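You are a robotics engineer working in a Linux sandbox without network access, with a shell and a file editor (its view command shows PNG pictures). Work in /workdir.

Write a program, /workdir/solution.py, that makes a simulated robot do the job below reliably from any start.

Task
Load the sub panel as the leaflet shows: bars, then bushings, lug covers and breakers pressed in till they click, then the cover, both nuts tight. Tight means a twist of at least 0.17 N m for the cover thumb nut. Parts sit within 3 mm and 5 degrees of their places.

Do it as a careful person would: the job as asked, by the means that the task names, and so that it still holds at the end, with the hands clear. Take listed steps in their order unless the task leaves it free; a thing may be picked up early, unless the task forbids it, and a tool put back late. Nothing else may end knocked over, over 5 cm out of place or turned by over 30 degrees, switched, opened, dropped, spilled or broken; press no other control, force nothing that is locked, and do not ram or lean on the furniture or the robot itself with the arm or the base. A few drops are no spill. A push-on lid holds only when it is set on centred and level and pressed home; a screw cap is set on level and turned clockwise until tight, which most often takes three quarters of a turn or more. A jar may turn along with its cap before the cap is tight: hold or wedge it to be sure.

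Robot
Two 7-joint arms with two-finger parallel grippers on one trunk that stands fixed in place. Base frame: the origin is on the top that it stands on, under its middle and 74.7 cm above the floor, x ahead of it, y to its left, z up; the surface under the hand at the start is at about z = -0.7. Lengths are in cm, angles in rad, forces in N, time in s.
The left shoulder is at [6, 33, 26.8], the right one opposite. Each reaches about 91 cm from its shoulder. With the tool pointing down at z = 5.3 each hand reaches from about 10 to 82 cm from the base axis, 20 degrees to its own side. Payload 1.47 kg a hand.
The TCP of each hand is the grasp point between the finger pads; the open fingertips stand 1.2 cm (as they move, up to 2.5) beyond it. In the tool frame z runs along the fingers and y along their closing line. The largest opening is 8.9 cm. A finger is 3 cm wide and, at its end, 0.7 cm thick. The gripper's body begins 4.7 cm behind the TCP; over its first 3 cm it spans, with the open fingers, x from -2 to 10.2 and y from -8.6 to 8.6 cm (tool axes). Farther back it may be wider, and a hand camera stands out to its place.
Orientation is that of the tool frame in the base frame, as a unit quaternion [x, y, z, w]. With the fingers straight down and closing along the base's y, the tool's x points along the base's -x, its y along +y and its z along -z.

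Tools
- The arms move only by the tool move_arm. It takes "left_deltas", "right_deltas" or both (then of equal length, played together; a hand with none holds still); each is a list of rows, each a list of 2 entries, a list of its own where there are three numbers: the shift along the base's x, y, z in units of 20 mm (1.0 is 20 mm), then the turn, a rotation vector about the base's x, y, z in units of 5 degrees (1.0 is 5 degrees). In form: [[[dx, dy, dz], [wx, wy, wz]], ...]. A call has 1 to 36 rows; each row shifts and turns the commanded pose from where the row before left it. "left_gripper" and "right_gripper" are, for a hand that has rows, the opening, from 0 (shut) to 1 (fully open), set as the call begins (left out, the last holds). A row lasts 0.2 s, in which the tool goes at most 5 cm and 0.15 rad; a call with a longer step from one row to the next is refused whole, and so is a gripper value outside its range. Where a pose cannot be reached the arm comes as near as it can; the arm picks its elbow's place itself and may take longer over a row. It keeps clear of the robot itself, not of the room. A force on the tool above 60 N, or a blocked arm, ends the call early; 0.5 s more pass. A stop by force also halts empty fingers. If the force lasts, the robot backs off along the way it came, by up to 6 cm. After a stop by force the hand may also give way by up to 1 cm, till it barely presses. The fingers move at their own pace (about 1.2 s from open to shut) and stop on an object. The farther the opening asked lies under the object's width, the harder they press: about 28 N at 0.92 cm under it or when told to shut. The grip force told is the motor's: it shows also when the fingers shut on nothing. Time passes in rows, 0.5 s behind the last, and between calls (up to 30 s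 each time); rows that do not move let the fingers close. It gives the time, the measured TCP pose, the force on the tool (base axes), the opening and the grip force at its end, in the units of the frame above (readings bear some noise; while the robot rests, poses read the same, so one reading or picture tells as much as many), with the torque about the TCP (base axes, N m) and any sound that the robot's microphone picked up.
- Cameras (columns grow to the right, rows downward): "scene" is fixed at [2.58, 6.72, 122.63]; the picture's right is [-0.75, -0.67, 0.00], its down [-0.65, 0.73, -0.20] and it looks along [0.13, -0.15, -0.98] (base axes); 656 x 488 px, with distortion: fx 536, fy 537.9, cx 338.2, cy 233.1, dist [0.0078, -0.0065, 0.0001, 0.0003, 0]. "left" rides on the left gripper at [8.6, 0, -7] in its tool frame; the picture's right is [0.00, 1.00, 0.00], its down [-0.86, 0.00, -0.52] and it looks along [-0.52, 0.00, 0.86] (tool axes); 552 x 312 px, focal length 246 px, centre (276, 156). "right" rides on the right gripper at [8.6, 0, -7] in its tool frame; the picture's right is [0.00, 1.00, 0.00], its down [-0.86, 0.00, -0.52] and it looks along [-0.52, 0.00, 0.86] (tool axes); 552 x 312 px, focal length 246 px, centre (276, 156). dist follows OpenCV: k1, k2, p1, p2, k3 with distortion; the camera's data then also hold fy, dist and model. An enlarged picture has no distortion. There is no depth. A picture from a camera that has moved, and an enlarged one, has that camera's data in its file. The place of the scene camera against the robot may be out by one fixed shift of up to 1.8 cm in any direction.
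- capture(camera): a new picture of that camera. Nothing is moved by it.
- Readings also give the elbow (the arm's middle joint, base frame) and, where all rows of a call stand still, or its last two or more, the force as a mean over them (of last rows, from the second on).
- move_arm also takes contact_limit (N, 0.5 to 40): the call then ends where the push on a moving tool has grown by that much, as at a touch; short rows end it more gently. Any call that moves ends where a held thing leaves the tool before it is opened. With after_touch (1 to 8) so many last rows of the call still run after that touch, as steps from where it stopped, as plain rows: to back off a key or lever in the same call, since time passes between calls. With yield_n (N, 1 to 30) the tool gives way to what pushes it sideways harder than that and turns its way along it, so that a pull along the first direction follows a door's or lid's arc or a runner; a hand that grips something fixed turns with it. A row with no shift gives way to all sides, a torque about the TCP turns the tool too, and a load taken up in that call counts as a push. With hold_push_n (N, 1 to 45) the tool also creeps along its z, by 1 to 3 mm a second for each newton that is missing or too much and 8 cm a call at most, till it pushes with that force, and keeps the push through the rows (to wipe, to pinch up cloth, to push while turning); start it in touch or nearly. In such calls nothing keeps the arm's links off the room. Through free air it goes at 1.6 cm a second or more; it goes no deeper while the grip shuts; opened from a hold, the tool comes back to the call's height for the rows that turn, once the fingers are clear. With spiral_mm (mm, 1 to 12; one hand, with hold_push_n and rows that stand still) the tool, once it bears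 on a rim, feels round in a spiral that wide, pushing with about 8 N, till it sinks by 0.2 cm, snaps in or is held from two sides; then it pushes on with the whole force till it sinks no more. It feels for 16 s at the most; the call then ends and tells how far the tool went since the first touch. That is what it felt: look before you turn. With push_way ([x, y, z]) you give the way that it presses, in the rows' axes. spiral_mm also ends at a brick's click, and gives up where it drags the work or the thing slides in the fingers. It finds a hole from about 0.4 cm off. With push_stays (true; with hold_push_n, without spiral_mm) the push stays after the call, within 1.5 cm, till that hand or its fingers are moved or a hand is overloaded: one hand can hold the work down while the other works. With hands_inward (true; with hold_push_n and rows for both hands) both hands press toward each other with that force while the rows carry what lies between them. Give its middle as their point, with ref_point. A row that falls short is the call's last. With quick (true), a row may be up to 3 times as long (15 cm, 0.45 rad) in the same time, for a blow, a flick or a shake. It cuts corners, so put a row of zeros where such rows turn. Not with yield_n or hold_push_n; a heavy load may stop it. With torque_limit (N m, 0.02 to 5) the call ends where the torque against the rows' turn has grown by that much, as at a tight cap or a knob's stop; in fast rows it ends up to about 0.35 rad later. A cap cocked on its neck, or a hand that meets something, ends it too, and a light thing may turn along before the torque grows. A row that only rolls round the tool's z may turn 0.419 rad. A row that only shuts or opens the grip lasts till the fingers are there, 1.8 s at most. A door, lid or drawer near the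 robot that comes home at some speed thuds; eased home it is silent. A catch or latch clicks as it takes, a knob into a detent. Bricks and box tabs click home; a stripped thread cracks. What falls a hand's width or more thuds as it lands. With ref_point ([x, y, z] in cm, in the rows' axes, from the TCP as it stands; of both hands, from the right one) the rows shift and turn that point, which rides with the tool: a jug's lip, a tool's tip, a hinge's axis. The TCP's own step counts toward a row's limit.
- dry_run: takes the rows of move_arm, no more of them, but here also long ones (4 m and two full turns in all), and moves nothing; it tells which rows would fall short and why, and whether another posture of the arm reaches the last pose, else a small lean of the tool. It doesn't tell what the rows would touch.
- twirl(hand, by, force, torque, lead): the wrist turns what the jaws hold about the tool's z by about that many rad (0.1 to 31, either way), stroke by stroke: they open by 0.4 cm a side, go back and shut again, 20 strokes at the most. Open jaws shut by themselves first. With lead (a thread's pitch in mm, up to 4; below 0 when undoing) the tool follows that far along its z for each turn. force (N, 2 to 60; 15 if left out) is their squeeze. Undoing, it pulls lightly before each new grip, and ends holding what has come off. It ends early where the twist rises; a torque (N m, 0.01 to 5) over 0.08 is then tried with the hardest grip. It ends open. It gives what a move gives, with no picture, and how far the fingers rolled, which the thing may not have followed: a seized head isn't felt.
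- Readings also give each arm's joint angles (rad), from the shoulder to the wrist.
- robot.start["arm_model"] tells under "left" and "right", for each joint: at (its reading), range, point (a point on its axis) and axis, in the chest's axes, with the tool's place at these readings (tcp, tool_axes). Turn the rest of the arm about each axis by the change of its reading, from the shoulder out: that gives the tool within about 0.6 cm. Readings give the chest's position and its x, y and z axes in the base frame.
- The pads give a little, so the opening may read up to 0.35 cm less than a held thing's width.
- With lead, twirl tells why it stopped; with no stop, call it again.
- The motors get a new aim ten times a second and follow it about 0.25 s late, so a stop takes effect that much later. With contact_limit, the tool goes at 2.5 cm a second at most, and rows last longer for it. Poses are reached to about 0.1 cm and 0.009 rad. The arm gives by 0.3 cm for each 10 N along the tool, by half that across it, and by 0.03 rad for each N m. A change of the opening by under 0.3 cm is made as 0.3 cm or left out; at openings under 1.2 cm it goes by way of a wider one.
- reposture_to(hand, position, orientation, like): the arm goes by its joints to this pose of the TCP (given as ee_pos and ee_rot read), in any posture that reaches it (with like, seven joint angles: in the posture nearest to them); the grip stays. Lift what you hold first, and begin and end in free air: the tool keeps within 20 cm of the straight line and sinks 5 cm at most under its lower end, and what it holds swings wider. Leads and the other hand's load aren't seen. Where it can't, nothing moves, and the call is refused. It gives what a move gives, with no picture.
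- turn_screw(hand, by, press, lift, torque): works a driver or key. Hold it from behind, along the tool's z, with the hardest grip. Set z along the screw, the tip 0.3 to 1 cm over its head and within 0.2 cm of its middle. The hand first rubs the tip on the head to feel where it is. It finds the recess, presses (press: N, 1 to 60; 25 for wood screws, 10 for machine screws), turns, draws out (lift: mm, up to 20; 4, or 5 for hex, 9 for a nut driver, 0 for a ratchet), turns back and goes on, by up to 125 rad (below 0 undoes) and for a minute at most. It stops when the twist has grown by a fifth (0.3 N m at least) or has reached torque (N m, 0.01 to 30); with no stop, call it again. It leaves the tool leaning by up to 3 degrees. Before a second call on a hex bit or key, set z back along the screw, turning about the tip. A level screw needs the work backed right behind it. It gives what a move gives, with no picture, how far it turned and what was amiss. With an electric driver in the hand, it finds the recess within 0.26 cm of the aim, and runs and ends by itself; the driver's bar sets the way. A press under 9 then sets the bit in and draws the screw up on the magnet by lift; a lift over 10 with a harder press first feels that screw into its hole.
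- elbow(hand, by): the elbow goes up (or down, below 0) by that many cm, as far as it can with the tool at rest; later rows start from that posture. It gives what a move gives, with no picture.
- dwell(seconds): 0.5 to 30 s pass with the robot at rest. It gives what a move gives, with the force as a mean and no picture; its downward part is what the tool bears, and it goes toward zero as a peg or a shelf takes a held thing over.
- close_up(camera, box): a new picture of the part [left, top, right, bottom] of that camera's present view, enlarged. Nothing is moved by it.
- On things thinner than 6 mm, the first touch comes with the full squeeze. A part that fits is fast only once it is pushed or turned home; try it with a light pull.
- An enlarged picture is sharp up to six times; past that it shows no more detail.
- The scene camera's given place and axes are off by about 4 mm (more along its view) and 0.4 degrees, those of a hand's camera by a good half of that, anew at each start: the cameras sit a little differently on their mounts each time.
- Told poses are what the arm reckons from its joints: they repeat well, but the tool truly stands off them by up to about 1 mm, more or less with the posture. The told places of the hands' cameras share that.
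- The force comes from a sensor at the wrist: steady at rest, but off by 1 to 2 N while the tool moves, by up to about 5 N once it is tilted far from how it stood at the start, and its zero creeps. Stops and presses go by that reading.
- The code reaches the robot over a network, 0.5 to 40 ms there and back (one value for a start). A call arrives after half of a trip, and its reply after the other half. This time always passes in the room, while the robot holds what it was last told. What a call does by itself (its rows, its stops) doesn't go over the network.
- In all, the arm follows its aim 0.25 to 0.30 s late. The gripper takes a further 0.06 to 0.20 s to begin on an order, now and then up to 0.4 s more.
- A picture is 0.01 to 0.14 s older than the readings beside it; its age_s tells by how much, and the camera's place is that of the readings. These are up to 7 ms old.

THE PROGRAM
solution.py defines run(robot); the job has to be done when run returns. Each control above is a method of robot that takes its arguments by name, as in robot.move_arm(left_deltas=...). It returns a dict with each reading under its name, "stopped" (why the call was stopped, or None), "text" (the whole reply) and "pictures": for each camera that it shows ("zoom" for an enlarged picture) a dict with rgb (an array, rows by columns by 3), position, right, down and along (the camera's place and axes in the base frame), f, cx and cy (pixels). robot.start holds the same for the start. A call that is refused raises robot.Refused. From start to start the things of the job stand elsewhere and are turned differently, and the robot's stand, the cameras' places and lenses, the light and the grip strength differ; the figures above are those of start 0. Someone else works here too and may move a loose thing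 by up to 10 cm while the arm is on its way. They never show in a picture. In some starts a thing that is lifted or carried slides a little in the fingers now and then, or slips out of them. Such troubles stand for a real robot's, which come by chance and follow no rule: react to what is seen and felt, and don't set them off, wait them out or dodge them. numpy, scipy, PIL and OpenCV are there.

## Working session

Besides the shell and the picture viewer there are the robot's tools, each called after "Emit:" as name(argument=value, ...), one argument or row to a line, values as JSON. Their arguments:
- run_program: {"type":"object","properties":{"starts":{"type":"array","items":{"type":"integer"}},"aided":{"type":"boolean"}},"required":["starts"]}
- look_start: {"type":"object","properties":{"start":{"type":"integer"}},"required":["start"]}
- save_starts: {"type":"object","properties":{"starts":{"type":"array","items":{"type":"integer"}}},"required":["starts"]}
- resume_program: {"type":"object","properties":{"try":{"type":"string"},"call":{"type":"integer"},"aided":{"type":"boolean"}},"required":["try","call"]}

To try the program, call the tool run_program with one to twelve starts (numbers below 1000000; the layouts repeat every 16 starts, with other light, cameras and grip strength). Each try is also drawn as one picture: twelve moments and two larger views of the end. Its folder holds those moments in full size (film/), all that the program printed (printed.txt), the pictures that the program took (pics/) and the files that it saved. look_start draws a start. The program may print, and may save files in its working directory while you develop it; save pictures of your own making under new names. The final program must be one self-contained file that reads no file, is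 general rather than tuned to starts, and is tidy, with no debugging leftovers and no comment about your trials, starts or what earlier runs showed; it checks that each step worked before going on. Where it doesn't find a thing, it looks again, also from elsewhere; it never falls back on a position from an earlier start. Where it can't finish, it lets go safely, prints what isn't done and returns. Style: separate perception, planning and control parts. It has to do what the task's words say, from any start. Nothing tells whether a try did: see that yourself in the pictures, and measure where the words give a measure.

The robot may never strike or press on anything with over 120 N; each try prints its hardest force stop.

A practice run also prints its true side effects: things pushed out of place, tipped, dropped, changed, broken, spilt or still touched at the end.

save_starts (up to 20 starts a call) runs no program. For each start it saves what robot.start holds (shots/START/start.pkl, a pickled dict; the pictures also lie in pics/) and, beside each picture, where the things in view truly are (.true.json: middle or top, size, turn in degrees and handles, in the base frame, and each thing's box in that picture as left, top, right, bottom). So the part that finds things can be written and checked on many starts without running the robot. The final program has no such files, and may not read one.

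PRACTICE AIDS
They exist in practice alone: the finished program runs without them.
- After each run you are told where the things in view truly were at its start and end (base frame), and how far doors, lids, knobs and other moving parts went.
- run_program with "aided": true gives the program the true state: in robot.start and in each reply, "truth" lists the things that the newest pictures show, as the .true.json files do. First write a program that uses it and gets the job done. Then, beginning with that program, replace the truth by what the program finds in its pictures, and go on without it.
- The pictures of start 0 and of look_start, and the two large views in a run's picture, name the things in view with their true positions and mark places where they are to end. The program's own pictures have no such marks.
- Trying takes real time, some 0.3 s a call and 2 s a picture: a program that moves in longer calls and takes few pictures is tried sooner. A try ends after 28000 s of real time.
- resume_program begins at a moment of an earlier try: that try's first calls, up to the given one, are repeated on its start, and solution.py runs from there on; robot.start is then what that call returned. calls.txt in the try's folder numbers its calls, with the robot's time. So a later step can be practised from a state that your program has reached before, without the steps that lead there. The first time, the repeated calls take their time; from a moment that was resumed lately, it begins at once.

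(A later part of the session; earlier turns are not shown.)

View /tmp/m1.png

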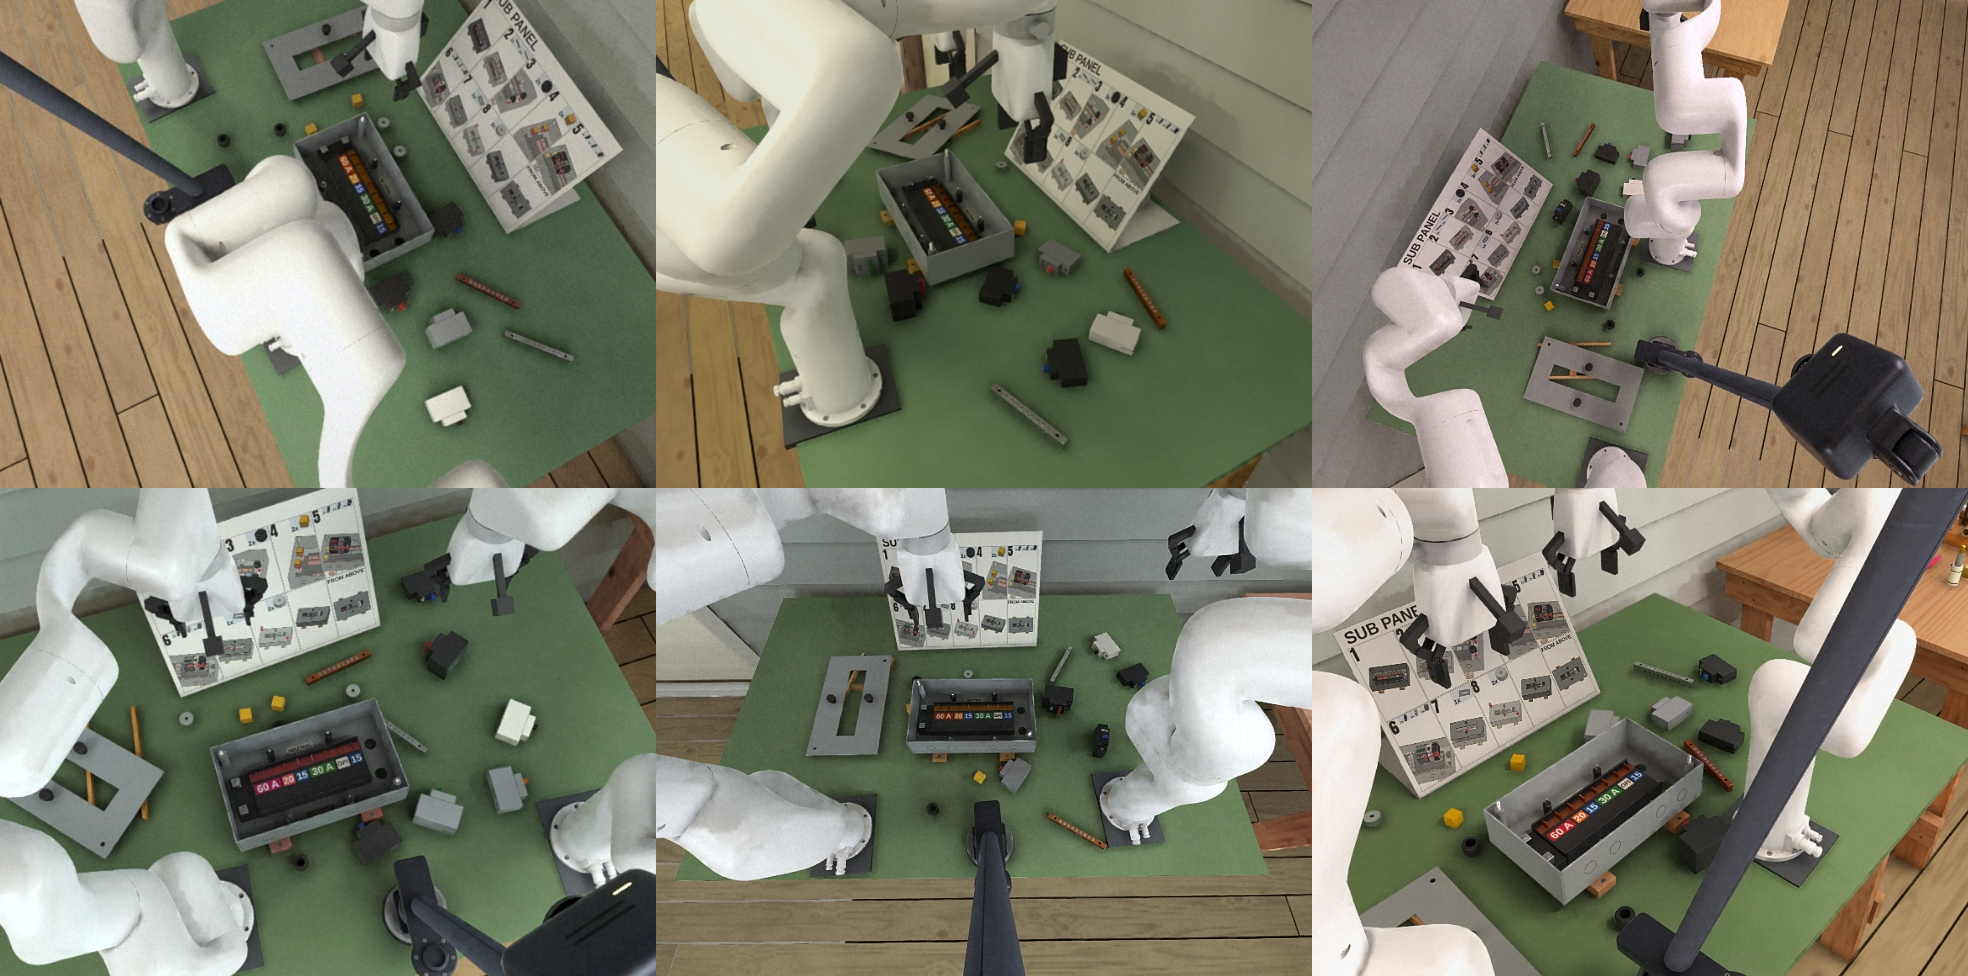

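View /tmp/m2.png

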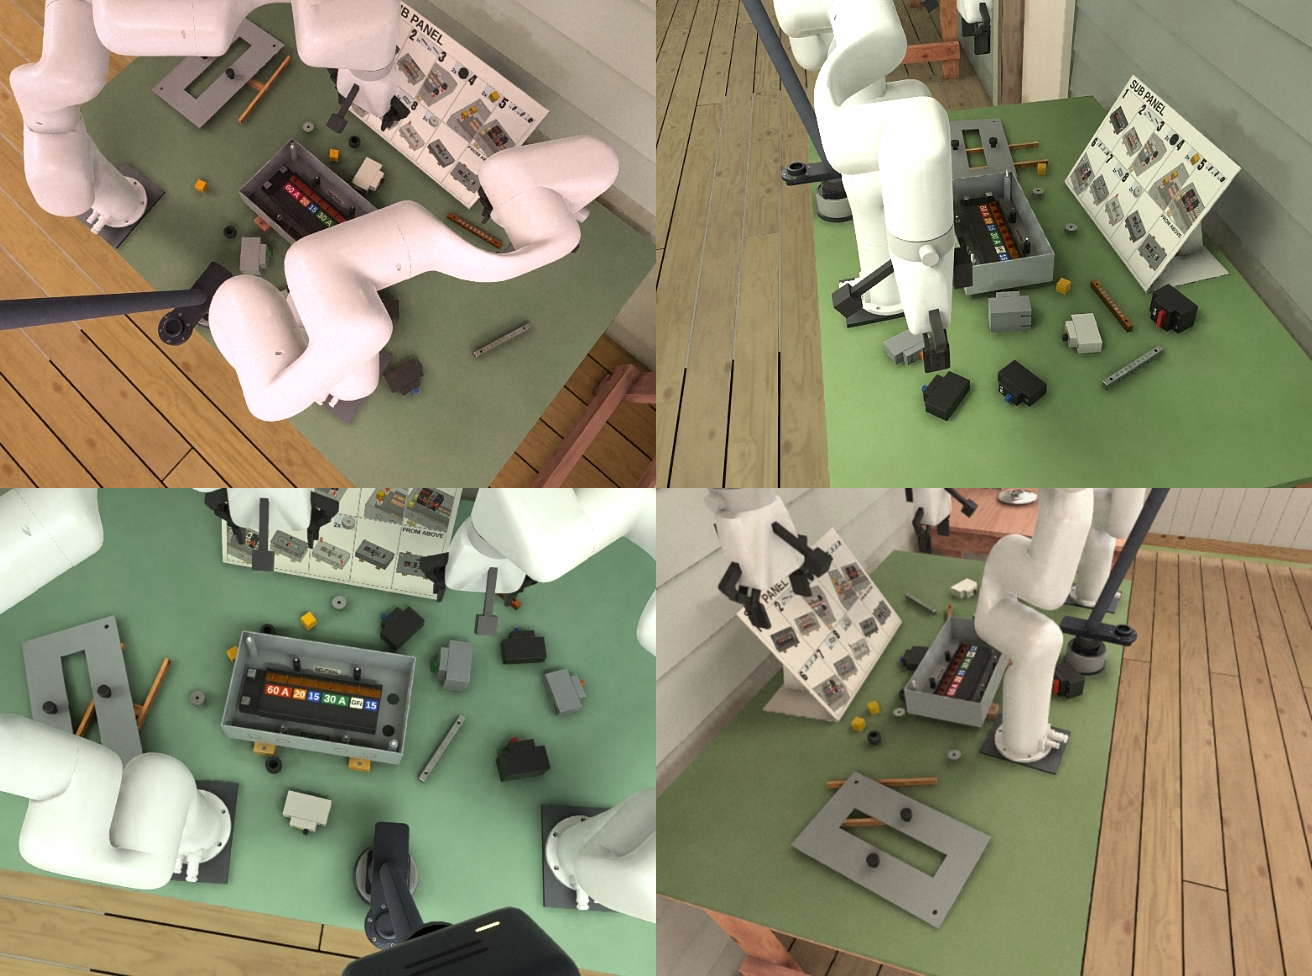

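```bash
cd /workdir; cat > solution.py <<'EOF'
import numpy as np, time, pickle
from PIL import Image
from scipy.spatial.transform import Rotation as Rot
def goto(robot, st, hand, p, R):
    p0=np.array(st[hand+'_ee_pos']); R0=Rot.from_quat(st[hand+'_ee_rot'])
    d=np.array(p)-p0; w=(R*R0.inv()).as_rotvec()
    n=int(max(1,np.ceil(np.linalg.norm(d)/3),np.ceil(np.linalg.norm(w)/0.12)))
    rows=[[list(d/n/2),list(np.degrees(w)/n/5)]]*n
    return robot.move_arm(**{hand+'_deltas':rows})
def run(robot):
    st=robot.start
    print([a for a in dir(robot) if not a.startswith('_')])
    print(st.get('truth'))
    D=Rot.from_quat([0,1,0,0])
    t=time.time()
    st=goto(robot,st,'right',[39,-40,30],D)
    print(time.time()-t, st['text'], st.keys(), st['pictures'].keys())
    st=goto(robot,st,'left',[48,0,22],Rot.from_euler('y',-20,degrees=True)*D)
    print(time.time()-t, st['text'])
    r=robot.capture(camera='left')
    print(time.time()-t, r['text'], r.keys())
    r=robot.close_up(camera='left',box=[138,0,414,156])
    print(time.time()-t, r['text'], r['pictures']['zoom']['rgb'].shape, {k:v for k,v in r['pictures']['zoom'].items() if k!='rgb'})
    st=goto(robot,st,'left',[40,35,32],D)
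    for box in ([180,0,430,170],[180,0,305,85],[305,0,430,85],[180,85,305,170],[305,85,430,170],[230,210,440,350],[230,210,335,350],[335,210,440,350]):
        r=robot.close_up(camera='scene',box=box)
        print(time.time()-t, r['text'], r['pictures']['zoom']['rgb'].shape)
EOF
```

```text
(no output)
```

Emit:
run_program(
  starts=[4],
  aided=true,
)

```text
start 4: the program ran to its end; ended at 7 s after 13 calls; force stops 0; side effects: none; picture: runs/002_start4/film.png
truly, at the start (base frame, cm): silver neutral bar middle [33.1, -47.7, 0.2], turned 152.0 degrees; copper ground bar middle [53.5, -38.9, 0.2], turned -28.0 degrees; gray panel cover middle [31.2, 44.5, 2.1], turned 99.0 degrees; black double breaker middle [15.0, 6.6, 1.9], turned -15.0 degrees; gray single breaker middle [12.5, -4.8, 0.7], turned 9.0 degrees; black single breaker middle [47.8, -12.5, 0.7], turned 44.0 degrees; gray double breaker middle [57.8, -27.8, 1.9], turned -46.0 degrees; white single breaker middle [28.8, -29.9, 0.7], turned -28.0 degrees; black single breaker middle [41.1, -27.1, 0.7], turned -128.0 degrees; black cable bushing middle [43.6, 16.6, 0.6], turned -4.0 degrees; yellow lug cover middle [48.2, 2.8, 0.5], turned -122.0 degrees; cover thumb nut middle [47.2, 34.2, 0.2], turned -25.0 degrees; black cable bushing middle [54.2, 5.1, 0.6], turned -23.0 degrees; yellow lug cover middle [49.3, 24.2, 0.5], turned -166.0 degrees; leaflet middle [68.2, -0.2, 12.7], turned -90.0 degrees
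truly, at the end (base frame, cm): silver neutral bar middle [33.1, -47.7, 0.2], turned 152.0 degrees; copper ground bar middle [53.5, -38.9, 0.2], turned -28.0 degrees; gray panel cover middle [31.2, 44.5, 2.1], turned 99.0 degrees; black double breaker middle [15.0, 6.6, 1.9], turned -15.0 degrees; gray single breaker middle [12.5, -4.8, 0.7], turned 9.0 degrees; black single breaker middle [47.8, -12.5, 0.7], turned 44.0 degrees; gray double breaker middle [57.8, -27.8, 1.9], turned -46.0 degrees; white single breaker middle [28.8, -29.9, 0.7], turned -28.0 degrees; black single breaker middle [41.1, -27.1, 0.7], turned -128.0 degrees; black cable bushing middle [43.6, 16.6, 0.6], turned -4.0 degrees; yellow lug cover middle [48.2, 2.8, 0.5], turned -122.0 degrees; cover thumb nut middle [47.2, 34.2, 0.2], turned -25.0 degrees; black cable bushing middle [54.2, 5.1, 0.6], turned -23.0 degrees; yellow lug cover middle [49.3, 24.2, 0.5], turned -166.0 degrees; panel cover rest middle [32.1, 39.9, 0.1], turned -85.0 degrees
-0.534, 1.511, -2.817]
right_elbow: [-2.3, -49.81, 49.9]
right joints allow a turn about the tool's z of: [6.283, -1.047]
chest position: [0.03, -0.01, 26.79]
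chest axes: [[1.0, -0.0001, 0.0], [0.0001, 1.0, 0.0], [0.0, 0.0, 1.0]] dict_keys(['stopped', 'text', 'time', 'left_ee_pos', 'left_ee_rot', 'left_wrist_force', 'left_wrist_torque', 'left_opening', 'left_grip_force', 'left_joint angles', 'left_elbow', 'right_ee_pos', 'right_ee_rot', 'right_wrist_force', 'right_wrist_torque', 'right_opening', 'right_grip_force', 'right_joint angles', 'right_elbow', "right joints allow a turn about the tool's z of", 'chest position', 'chest axes', 'truth', 'pictures']) dict_keys([])
2.1648945808410645 time: 3.9
left_ee_pos: [47.92, -0.03, 21.91]
left_ee_rot: [0.002, 0.985, 0.0, 0.174]
left_wrist_force: [-0.2, 0.7, -0.2]
left_wrist_torque: [-0.12, -0.02, -0.04]
left_opening: 8.87
left_grip_force: 0.1
left_joint angles: [0.84, 0.054, -0.101, 2.093, -0.332, 0.759, -2.192]
left_elbow: [10.88, 28.3, 55.77]
right_ee_pos: [38.95, -40.04, 30.02]
right_ee_rot: [0.001, 1.0, 0.0, 0.001]
right_wrist_force: [0.0, 0.3, 0.1]
right_wrist_torque: [-0.05, 0.01, 0.0]
right_opening: 8.87
right_grip_force: 0.0
right_joint angles: [0.909, -0.794, -0.792, 2.258, -0.534, 1.511, -2.815]
right_elbow: [-2.3, -49.69, 49.99]
left joints allow a turn about the tool's z of: [0.873, -5.236]
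chest position: [0.03, -0.01, 26.79]
chest axes: [[1.0, 0.0, 0.0], [0.0, 1.0, 0.0], [0.0, 0.0, 1.0]]
2.612293243408203 taken dict_keys(['stopped', 'text', 'taken', 'truth', 'pictures'])
2.980738639831543 2.00 times; it has an f, cx and cy of its own (312, 552, 3) {'position': array([ 3.755e+01, -1.000e-02,  2.562e+01]), 'right': array([4.5e-03, 1.0e+00, 8.0e-04]), 'down': array([ 0.6267, -0.0034,  0.7793]), 'along': array([ 0.7793, -0.003 , -0.6267]), 'f': 492.9, 'cx': 276.0, 'cy': 312.0, 'age_s': 0.08}
5.437052249908447 2.62 times; it has an f, cx and cy of its own (489, 656, 3)
5.8959832191467285 5.25 times; it has an f, cx and cy of its own (489, 656, 3)
6.283799409866333 5.25 times; it has an f, cx and cy of its own (489, 656, 3)
6.68659782409668 5.25 times; it has an f, cx and cy of its own (489, 656, 3)
7.098207235336304 5.25 times; it has an f, cx and cy of its own (489, 656, 3)
7.545517683029175 3.12 times; it has an f, cx and cy of its own (489, 656, 3)
7.962290287017822 3.50 times; it has an f, cx and cy of its own (489, 656, 3)
8.526339530944824 3.50 times; it has an f, cx and cy of its own (489, 656, 3)
```

```bash
cd /workdir; ls -R runs/002_start4 | head -70; head -c 5000 runs/002_start4/printed.txt; cat runs/002_start4/calls.txt
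```

```text
runs/002_start4:
calls.txt
film
film.png
pics
printed.txt
solution.py

runs/002_start4/film:
00_0s.png
01_0s.png
02_0s.png
03_7s.png
04_7s.png
05_7s.png
06_7s.png
07_7s.png
08_7s.png
09_7s.png
10_7s.png
11_7s.png

runs/002_start4/pics:
000_left.json
000_left.png
000_right.json
000_right.png
000_scene.json
000_scene.png
003_left.json
003_left.png
004_zoom.json
004_zoom.png
007_zoom.json
007_zoom.png
008_zoom.json
008_zoom.png
009_zoom.json
009_zoom.png
010_zoom.json
010_zoom.png
011_zoom.json
011_zoom.png
012_zoom.json
012_zoom.png
013_zoom.json
013_zoom.png
014_zoom.json
014_zoom.png
['Refused', 'start']
[{'name': 'silver neutral bar', 'centre': [33.1, -47.7, 0.2], 'size': [14.0, 1.1, 1.6], 'yaw': 152.0, 'tilt': 0, 'foot_top_z': [-0.6, 1.0]}, {'name': 'copper ground bar', 'centre': [53.5, -38.9, 0.2], 'size': [14.0, 1.1, 1.6], 'yaw': -28.0, 'tilt': 0, 'foot_top_z': [-0.6, 1.0]}, {'name': 'gray panel cover', 'centre': [31.2, 44.5, 2.1], 'size': [31.0, 18.0, 2.6], 'yaw': 99.0, 'tilt': 0, 'foot_top_z': [0.8, 3.4]}, {'name': 'black double breaker', 'centre': [15.0, 6.6, 1.9], 'size': [5.0, 7.6, 6.6], 'yaw': -15.0, 'tilt': 90, 'foot_top_z': [-0.6, 4.4]}, {'name': 'gray single breaker', 'centre': [12.5, -4.8, 0.7], 'size': [2.5, 7.6, 6.6], 'yaw': 9.0, 'tilt': 90, 'foot_top_z': [-0.6, 1.9]}, {'name': 'black single breaker', 'centre': [47.8, -12.5, 0.7], 'size': [2.5, 7.6, 6.6], 'yaw': 44.0, 'tilt': 90, 'foot_top_z': [-0.6, 1.9]}, {'name': 'gray double breaker', 'centre': [57.8, -27.8, 1.9], 'size': [5.0, 7.6, 6.6], 'yaw': -46.0, 'tilt': 90, 'foot_top_z': [-0.6, 4.4]}, {'name': 'white single breaker', 'centre': [28.8, -29.9, 0.7], 'size': [2.5, 7.6, 6.6], 'yaw': -28.0, 'tilt': 90, 'foot_top_z': [-0.6, 1.9]}, {'name': 'black single breaker', 'centre': [41.1, -27.1, 0.7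], 'size': [2.5, 7.6, 6.6], 'yaw': -128.0, 'tilt': 90, 'foot_top_z': [-0.6, 1.9]}, {'name': 'black cable bushing', 'centre': [43.6, 16.6, 0.6], 'size': [2.9, 2.9, 2.3], 'yaw': -4.0, 'tilt': 0, 'foot_top_z': [-0.6, 1.7]}, {'name': 'yellow lug cover', 'centre': [48.2, 2.8, 0.5], 'size': [2.1, 2.1, 2.1], 'yaw': -122.0, 'tilt': 0, 'foot_top_z': [-0.6, 1.5]}, {'name': 'cover thumb nut', 'centre': [47.2, 34.2, 0.2], 'size': [2.7, 2.7, 1.5], 'yaw': -25.0, 'tilt': 0, 'foot_top_z': [-0.6, 0.9]}, {'name': 'black cable bushing', 'centre': [54.2, 5.1, 0.6], 'size': [2.9, 2.9, 2.3], 'yaw': -23.0, 'tilt': 0, 'foot_top_z': [-0.6, 1.7]}, {'name': 'yellow lug cover', 'centre': [49.3, 24.2, 0.5], 'size': [2.1, 2.1, 2.1], 'yaw': -166.0, 'tilt': 0, 'foot_top_z': [-0.6, 1.5]}, {'name': 'leaflet', 'centre': [68.2, -0.2, 12.7], 'size': [42.0, 19.3, 26.5], 'yaw': -90.0, 'tilt': 0, 'foot_top_z': [-0.6, 26.0]}]
0.999284029006958 time: 1.8
left_ee_pos: [37.34, 11.77, 38.6]
left_ee_rot: [0.0, 1.0, 0.0, 0.0]
left_wrist_force: [0.1, -0.1, -0.1]
left_wrist_torque: [0.01, 0.02, 0.0]
left_opening: 8.87
left_grip_force: 0.1
left_joint angles: [0.838, -0.325, -0.194, 1.909, -0.061, 1.552, -2.485]
left_elbow: [3.78, 37.0, 56.19]
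right_ee_pos: [38.96, -40.07, 30.02]
right_ee_rot: [0.002, 1.0, 0.002, 0.001]
right_wrist_force: [-0.1, 0.2, 0.0]
right_wrist_torque: [-0.04, 0.0, 0.0]
right_opening: 8.87
right_grip_force: 0.0
right_joint angles: [0.909, -0.796, -0.794, 2.257, -0.534, 1.511, -2.817]
right_elbow: [-2.3, -49.81, 49.9]
right joints allow a turn about the tool's z of: [6.283, -1.047]
chest position: [0.03, -0.01, 26.79]
chest axes: [[1.0, -0.0001, 0.0], [0.0001, 1.0, 0.0], [0.0, 0.0, 1.0]] dict_keys(['stopped', 'text', 'time', 'left_ee_pos', 'left_ee_rot', 'left_wrist_force', 'left_wrist_torque', 'left_opening', 'left_grip_force', 'left_joint angles', 'left_elbow', 'right_ee_pos', 'right_ee_rot', 'right_wrist_force', 'right_wrist_torque', 'right_opening', 'right_grip_force', 'right_joint angles', 'right_elbow', "right joints allow a turn about the tool's z of", 'chest position', 'chest axes', 'truth', 'pictures']) dict_keys([])
2.1648945808410645 time: 3.9
left_ee_pos: [47.92, -0.03, 21.91]
left_ee_rot: [0.002, 0.985, 0.0, 0.174]
left_wrist_force: [-0.2, 0.7, -0.2]
left_wrist_torque: [-0.12, -0.02, -0.04]
left_opening: 8.87
left_grip_force: 0.1
left_joint angles: [0.84, 0.054, -0.101, 2.093, -0.332, 0.759, -2.192]
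left_elbow: [10.88, 28.3, 55.77]
right_ee_pos: [38.95, -40.04, 30.02]
right_ee_rot: [0.001, 1.0, 0.0, 0.001]
right_wrist_force: [0.0, 0.3, 0.1]
right_wrist_torque: [-0.05, 0.01, 0.0]
right_opening: 8.87
right_grip_force: 0.0
right_joint angles: [0.909, -0.794, -0.792, 2.258, -0.534, 1.511, -2.815]
right_elbow: [-2.3, -49.69, 49.99]
left joints allow a turn about the tool's z of: [0.873, -5.236]
chest position: [0.03, -0.01, 26.79]
chest axes: [[1.0, 0.0, 0.0], [0.0, 1.0, 0.0], [0.0, 0.0, 1.0]]
2.612293243408203 taken dict_keys(['stopped', 'text', 'taken', 'truth', 'pictures'])
2.980738639831543 2.00 times; it has an f, cx and cy of its own (312, 552, 3) {'position': array([ 3.755e+01, -1.000e-02,  2.562e+01]), 'right': array([4.5e-03, 1.0e+00, 8.0e-04]), 'down': array([ 0.6267, -0.0034,  0.7793]), 'along': array([ 0.7793, -0.003 , -0.6267]), 'f': 492.9, 'cx': 276.0, 'cy': 312.0, 'age_s': 0.08}
5.437052249908447 2.62 times; it has an f, cx and cy of its own (489, 656, 3)
5.8959832191467285 5.25 times; it has an f, cx and cy of its own (489, 656, 3)
6.283799409866333 5.25 times; it has an f, cx and cy of its own (489, 656, 3)
6.68659782409668 5.25 times; it has an f, cx and cy of its own (489, 656, 3)
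7.098207235336304 5.25 times; it has an f, cx and cy of its own (489, 656, 3)
7.545517683029175 3.12 times; it has an f, cx and cy of its own (489, 656, 3)1 1.8 s move_arm
2 3.9 s move_arm
3 3.9 s capture
4 3.9 s close_up
5 7.1 s move_arm
6 7.1 s close_up
7 7.1 s close_up
8 7.1 s close_up
9 7.1 s close_up
10 7.1 s close_up
11 7.2 s close_up
12 7.2 s close_up
13 7.2 s close_up
```

```bash
cd /workdir; cat > mont.py <<'EOF'
import sys
from PIL import Image
def mont(files, cols, out, scale=1.0):
    ims=[Image.open(f).convert('RGB') if isinstance(f,str) else Image.fromarray(f) for f in files]
    if scale!=1: ims=[i.resize((int(i.width*scale),int(i.height*scale)),Image.LANCZOS) for i in ims]
    w=max(i.width for i in ims); h=max(i.height for i in ims)
    rows=(len(ims)+cols-1)//cols
    W=Image.new('RGB',(w*cols,h*rows))
    for k,i in enumerate(ims): W.paste(i,((k%cols)*w,(k//cols)*h))
    W.save(out)
if __name__=='__main__':
    mont(sys.argv[4:],int(sys.argv[2]),sys.argv[1],float(sys.argv[3]))
EOF
cd runs/002_start4/pics; python3 /workdir/mont.py /tmp/m1.png 2 1 008_zoom.png 009_zoom.png 010_zoom.png 011_zoom.png;  python3 /workdir/mont.py /tmp/m2.png 2 1 012_zoom.png 013_zoom.png 014_zoom.png 004_zoom.png
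```

```text
(no output)
```

View /tmp/m1.png

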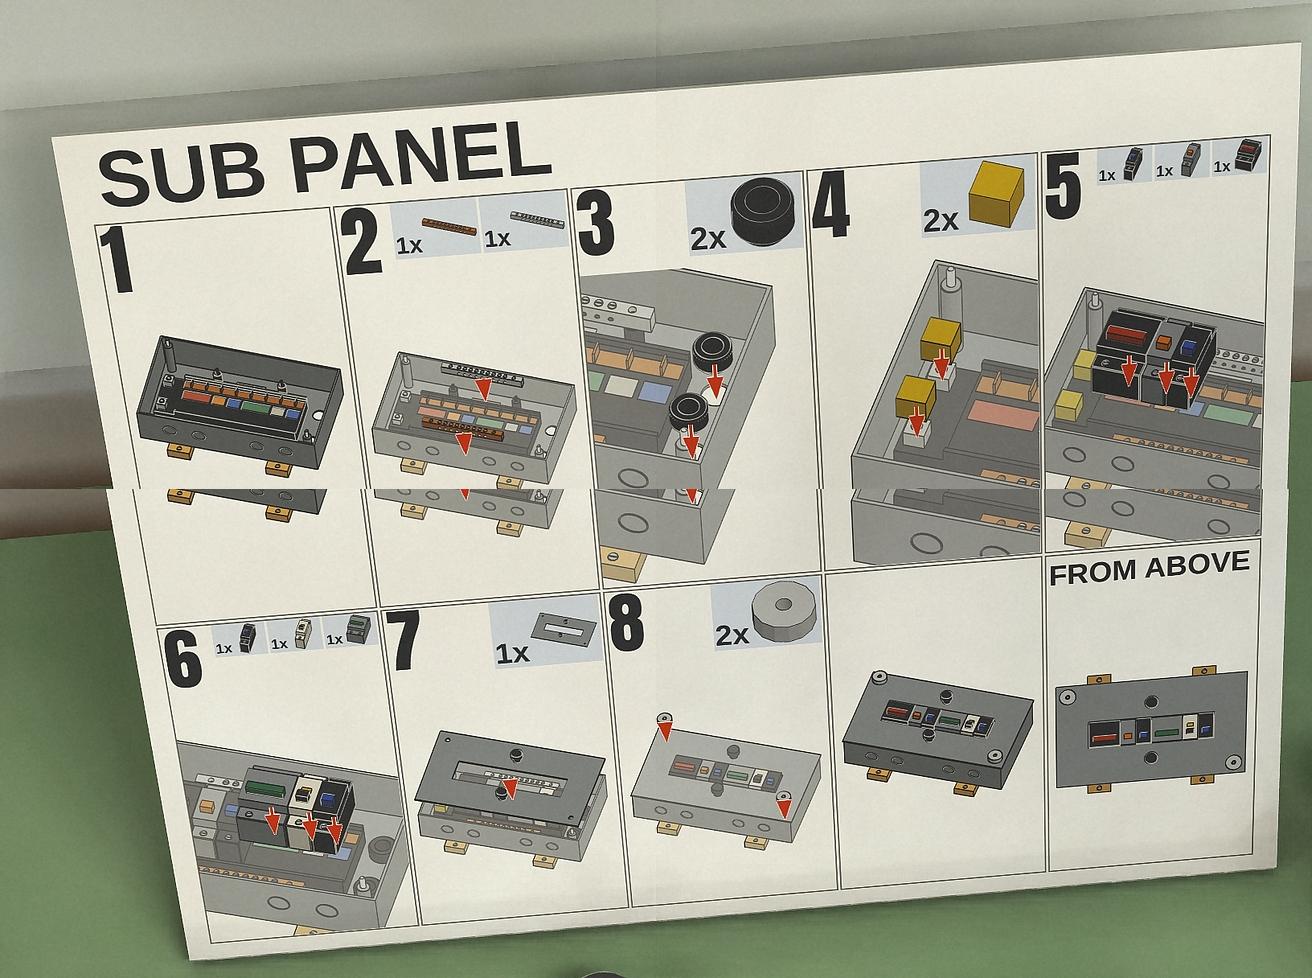

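View /tmp/m2.png

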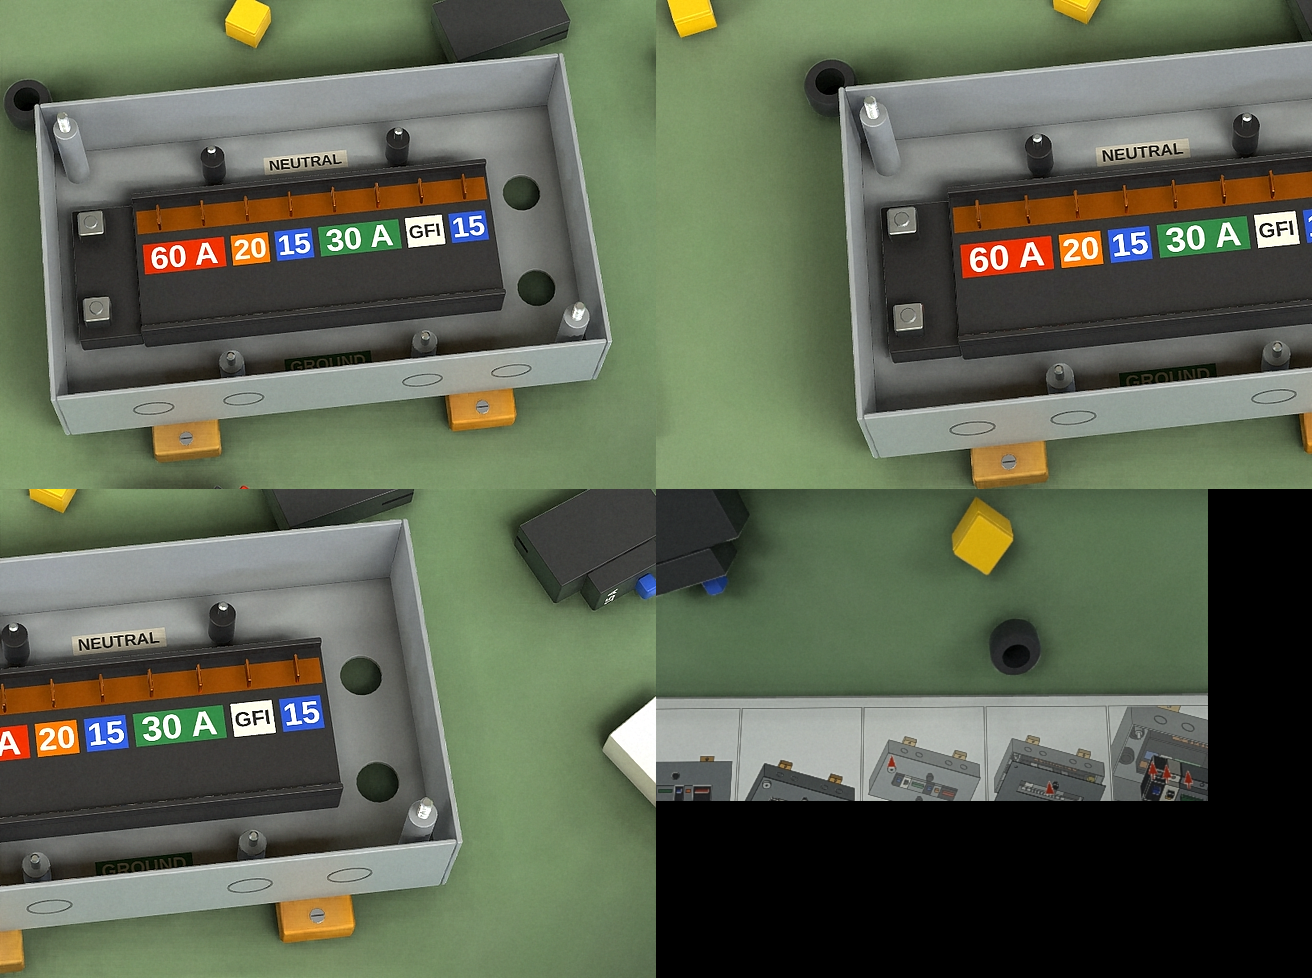

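```bash
mkdir -p /workdir/dev; cd /workdir/dev; cat > x_base.py <<'EOF'
import numpy as np, time, pickle, cv2
from scipy.spatial.transform import Rotation as Rot
DOWN=Rot.from_quat([0,1,0,0])
CAM_P=np.array([8.6,0,-7.])
def rz(d): return Rot.from_euler('z',d,degrees=True)
def ry(d): return Rot.from_euler('y',d,degrees=True)
def rx(d): return Rot.from_euler('x',d,degrees=True)
class X:
    def __init__(s,robot):
        s.r=robot; s.st=robot.start; s.log=[]
    def pose(s,h): return np.array(s.st[h+'_ee_pos']),Rot.from_quat(s.st[h+'_ee_rot'])
    def goto(s,h,p,R=None,step=3,grip=None,**kw):
        p0,R0=s.pose(h)
        if R is None: R=R0
        d=np.array(p)-p0; w=(R*R0.inv()).as_rotvec()
        n=int(min(36,max(1,np.ceil(np.linalg.norm(d)/step),np.ceil(np.linalg.norm(w)/0.12))))
        rows=[[list(d/n/2),list(np.degrees(w)/n/5)]]*n
        if grip is not None: kw[h+'_gripper']=grip
        s.st=s.r.move_arm(**{h+'_deltas':rows},**kw)
        p1,R1=s.pose(h)
        print('goto',h,np.round(p,2),'err',np.round(p1-p,2),np.round(np.degrees((R1*R.inv()).as_rotvec()),2),s.st['stopped'],s.st[h+'_joint angles'],'F',s.st[h+'_wrist_force'],'open',s.st[h+'_opening'],s.st[h+'_grip_force'])
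        return s.st
    def grip(s,h,g):
        s.st=s.r.move_arm(**{h+'_deltas':[[[0,0,0],[0,0,0]]],h+'_gripper':g})
        print('grip',g,s.st[h+'_opening'],s.st[h+'_grip_force'])
    def look(s,h,target,dist,yaw,tilt=0):
        R=rz(yaw)*ry(tilt)*DOWN
        a=R.apply([-0.518,0,0.855])
        c=np.array(target)-a*dist
        return s.goto(h,c-R.apply(CAM_P),R)
    def snap(s,c,box=None,tag=''):
        r=s.r.capture(camera=c) if box is None else s.r.close_up(camera=c,box=list(box))
        p=r['pictures'][c if box is None else 'zoom']
        p=dict(p); p['cam']=c; p['tag']=tag; p['st']={k:v for k,v in s.st.items() if k not in('pictures',)}; p['truth']=r.get('truth')
        s.log.append(p); return p
    def tiles(s,c,nx,ny,box=(0,0,552,312),tag=''):
        w=(box[2]-box[0])/nx; h=(box[3]-box[1])/ny
        for j in range(ny):
            for i in range(nx):
                s.snap(c,(box[0]+i*w,box[1]+j*h,box[0]+(i+1)*w,box[1]+(j+1)*h),tag)
    def save(s,n): pickle.dump(s.log,open(n,'wb'))
EOF
cat > x1.py <<'EOF'
def run(robot):
    x=X(robot)
    x.goto('left',[35,40,32],DOWN)
    T=[31,-2,3]
    for k,(yaw,tilt,dist) in enumerate([(0,31,32),(0,0,32),(0,-10,30),(45,10,30),(90,0,32),(135,10,30),(180,10,30),(180,31,30)][:6]):
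        x.look('right',T,dist,-yaw,tilt)
        x.snap('right',tag=f'v{k}')
        x.tiles('right',3,3,(92,30,460,238),tag=f'v{k}')
    x.look('right',T,32,-60,10)
    x.look('right',T,32,0,10)
    x.look('right',T,32,45,10)
    x.snap('right',tag=f'v9')
    x.tiles('right',3,3,(92,30,460,238),tag=f'v9')
    x.save('x1.pkl')
EOF
cat x_base.py x1.py > ../solution.py
```

```text
(no output)
```

Emit:
run_program(
  starts=[4],
  aided=true,
)

```text
start 4: the program ran to its end; ended at 21 s after 80 calls; force stops 0; side effects: none; picture: runs/003_start4/film.png
truly, at the start (base frame, cm): silver neutral bar middle [33.1, -47.7, 0.2], turned 152.0 degrees; copper ground bar middle [53.5, -38.9, 0.2], turned -28.0 degrees; gray panel cover middle [31.2, 44.5, 2.1], turned 99.0 degrees; black double breaker middle [15.0, 6.6, 1.9], turned -15.0 degrees; gray single breaker middle [12.5, -4.8, 0.7], turned 9.0 degrees; black single breaker middle [47.8, -12.5, 0.7], turned 44.0 degrees; gray double breaker middle [57.8, -27.8, 1.9], turned -46.0 degrees; white single breaker middle [28.8, -29.9, 0.7], turned -28.0 degrees; black single breaker middle [41.1, -27.1, 0.7], turned -128.0 degrees; black cable bushing middle [43.6, 16.6, 0.6], turned -4.0 degrees; yellow lug cover middle [48.2, 2.8, 0.5], turned -122.0 degrees; cover thumb nut middle [47.2, 34.2, 0.2], turned -25.0 degrees; black cable bushing middle [54.2, 5.1, 0.6], turned -23.0 degrees; yellow lug cover middle [49.3, 24.2, 0.5], turned -166.0 degrees; leaflet middle [68.2, -0.2, 12.7], turned -90.0 degrees
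truly, at the end (base frame, cm): silver neutral bar middle [33.1, -47.7, 0.2], turned 152.0 degrees; copper ground bar middle [53.5, -38.9, 0.2], turned -28.0 degrees; gray panel cover middle [31.2, 44.5, 2.1], turned 99.0 degrees; black double breaker middle [15.0, 6.6, 1.9], turned -15.0 degrees; gray single breaker middle [12.5, -4.8, 0.7], turned 9.0 degrees; black single breaker middle [47.8, -12.5, 0.7], turned 44.0 degrees; gray double breaker middle [57.8, -27.8, 1.9], turned -46.0 degrees; white single breaker middle [28.8, -29.9, 0.7], turned -28.0 degrees; black single breaker middle [41.1, -27.1, 0.7], turned -128.0 degrees; black cable bushing middle [43.6, 16.6, 0.6], turned -4.0 degrees; yellow lug cover middle [48.2, 2.8, 0.5], turned -122.0 degrees; cover thumb nut middle [47.2, 34.2, 0.2], turned -25.0 degrees; black cable bushing middle [54.2, 5.1, 0.6], turned -23.0 degrees; yellow lug cover middle [49.3, 24.2, 0.5], turned -166.0 degrees; panel cover rest middle [32.1, 39.9, 0.1], turned -85.0 degrees; leaflet middle [68.2, -0.2, 12.7], turned -90.0 degrees
goto left [35 40 32] err [ 0.04 -0.07  0.02] [-0.11  0.    0.  ] None [0.703, -0.829, -0.618, 2.3, -0.438, 1.567, -2.885] F [-0.2, 0.0, -0.1] open 8.87 0.0
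goto right [34.65 -2.   24.56] err [ 0.03  0.07 -0.01] [ 0.14 -0.04  0.08] None [1.279, 0.223, -0.707, 1.777, 0.419, 1.672, -2.655] F [-0.3, 0.0, -0.4] open 8.87 0.1
goto right [23.02 -2.   23.36] err [ 0.02 -0.09  0.07] [ 0.23 -0.46 -0.11] None [1.489, -0.436, -0.374, 2.417, -0.176, 1.134, -1.916] F [0.2, 0.1, 0.2] open 8.87 0.0
goto right [20.93 -2.   20.16] err [-0.03  0.06 -0.01] [ 0.02  0.48 -0.23] None [1.468, -0.457, -0.237, 2.56, -0.312, 0.998, -1.719] F [0.0, 0.1, 0.3] open 8.87 0.0
goto right [28.46  0.54 22.57] err [0.03 0.03 0.03] [-0.03  0.31  0.18] None [1.344, -0.251, -0.424, 2.3, 0.086, 1.049, -1.47] F [-0.1, 0.1, -0.1] open 8.87 0.1
goto right [31.    5.98 23.36] err [-0.07  0.02 -0.1 ] [-0.41 -0.24 -0.  ] None [1.286, -0.021, -0.279, 2.049, -0.014, 1.117, -0.559] F [0.0, -0.1, 0.0] open 8.87 0.0
goto right [33.54  0.54 22.57] err [-0.07 -0.11  0.06] [ 0.34 -0.05  0.12] None [1.225, -0.255, -0.318, 2.351, -0.127, 0.859, 0.195] F [-0.1, 0.2, 0.1] open 8.87 0.2
goto right [28.84  1.74 24.44] err [ 0.08  0.05 -0.05] [-0.15 -0.38  0.16] None [1.478, -0.279, -0.522, 2.271, 0.016, 1.037, -1.136] F [-0.2, 0.0, -0.2] open 8.87 0.0
goto right [26.68 -2.   24.44] err [-0.    0.06  0.  ] [-0.13 -0.02 -0.22] None [1.63, -0.323, -0.656, 2.241, -0.049, 1.255, -2.112] F [-0.3, -0.1, 0.1] open 8.87 0.0
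goto right [27.95 -5.05 24.44] err [-0.05 -0.03  0.02] [-0.09  0.02 -0.  ] None [1.742, -0.358, -0.754, 2.224, -0.201, 1.365, -2.826] F [-0.1, 0.3, -0.1] open 8.87 0.0
```

```bash
cd /workdir; ls; ls runs/003_start4; cat > dev/tl.py <<'EOF'
import pickle, numpy as np, cv2, sys
sys.path.insert(0,'/workdir')
from mont import mont
from PIL import Image
def load(f): return pickle.load(open(f,'rb'))
def stitch(ps):
    """join zoom tiles (same camera pose) to one picture with its own intrinsics"""
    f=ps[0]['f']
    x0=min(-p['cx']*f/p['f'] for p in ps); y0=min(-p['cy']*f/p['f'] for p in ps)
    x1=max((p['rgb'].shape[1]-p['cx'])*f/p['f'] for p in ps); y1=max((p['rgb'].shape[0]-p['cy'])*f/p['f'] for p in ps)
    W,H=int(np.ceil(x1-x0)),int(np.ceil(y1-y0))
    out=np.zeros((H,W,3),np.uint8)
    for p in ps:
        s=f/p['f']
        M=np.array([[s,0,-p['cx']*s-x0],[0,s,-p['cy']*s-y0]])
        w=cv2.warpAffine(p['rgb'],M,(W,H),flags=cv2.INTER_CUBIC,borderMode=cv2.BORDER_REPLICATE)
        m=cv2.warpAffine(np.ones(p['rgb'].shape[:2],np.uint8),M,(W,H),flags=cv2.INTER_NEAREST)
        out[m>0]=w[m>0]
    q=dict(ps[0]); q['rgb']=out; q['cx']=-x0; q['cy']=-y0
    return q
EOF
cd dev; python3 -c "
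from tl import *
import glob
L=load(glob.glob('/workdir/runs/003_start4/**/x1.pkl',recursive=True)[0])
V=[]
for k in range(7):
    q=stitch(L[k*10+1:k*10+10]); V.append(q); Image.fromarray(q['rgb']).save(f'/tmp/v{k}.png'); print(q['rgb'].shape,q['f'],q['cx'],q['cy'],q['position'])
print([(p['f'],p['cx'],p['cy'],p['rgb'].shape) for p in L[:10]])
pickle.dump(V,open('V1.pkl','wb'))
"
```

```text
dev
mont.py
pics
runs
shots
solution.py
start0
calls.txt
film
film.png
pics
printed.txt
solution.py
x1.pkl
(936, 1656, 3) 1108.8 827.922678458623 567.0 [30.84 -1.91 34.93]
(936, 1656, 3) 1108.8 827.922678458623 567.0 [14.33 -2.01 30.31]
(936, 1656, 3) 1108.8 827.922678458623 567.0 [11.19 -1.83 25.57]
(936, 1656, 3) 1108.8 827.922678458623 567.0 [23.38  5.77 30.93]
(936, 1656, 3) 1108.8 827.922678458623 567.0 [30.96 14.67 30.12]
(936, 1656, 3) 1108.8 827.922678458623 567.0 [38.7   5.54 30.98]
(936, 1656, 3) 1108.8 827.922678458623 567.0 [ 22.67 -10.18  32.8 ]
[(246.5, 276.0, 156.0, (312, 552, 3)), (1108.8, 827.8, 567.0, (312, 552, 3)), (1109.7, 276.0, 567.3, (312, 552, 3)), (1108.8, -275.8, 567.0, (312, 552, 3)), (1108.1, 827.4, 254.9, (312, 552, 3)), (1108.1, 276.0, 254.9, (312, 552, 3)), (1108.1, -275.4, 254.9, (312, 552, 3)), (1108.8, 827.8, -57.0, (312, 552, 3)), (1109.7, 276.0, -57.2, (312, 552, 3)), (1108.8, -275.8, -57.0, (312, 552, 3))]
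```

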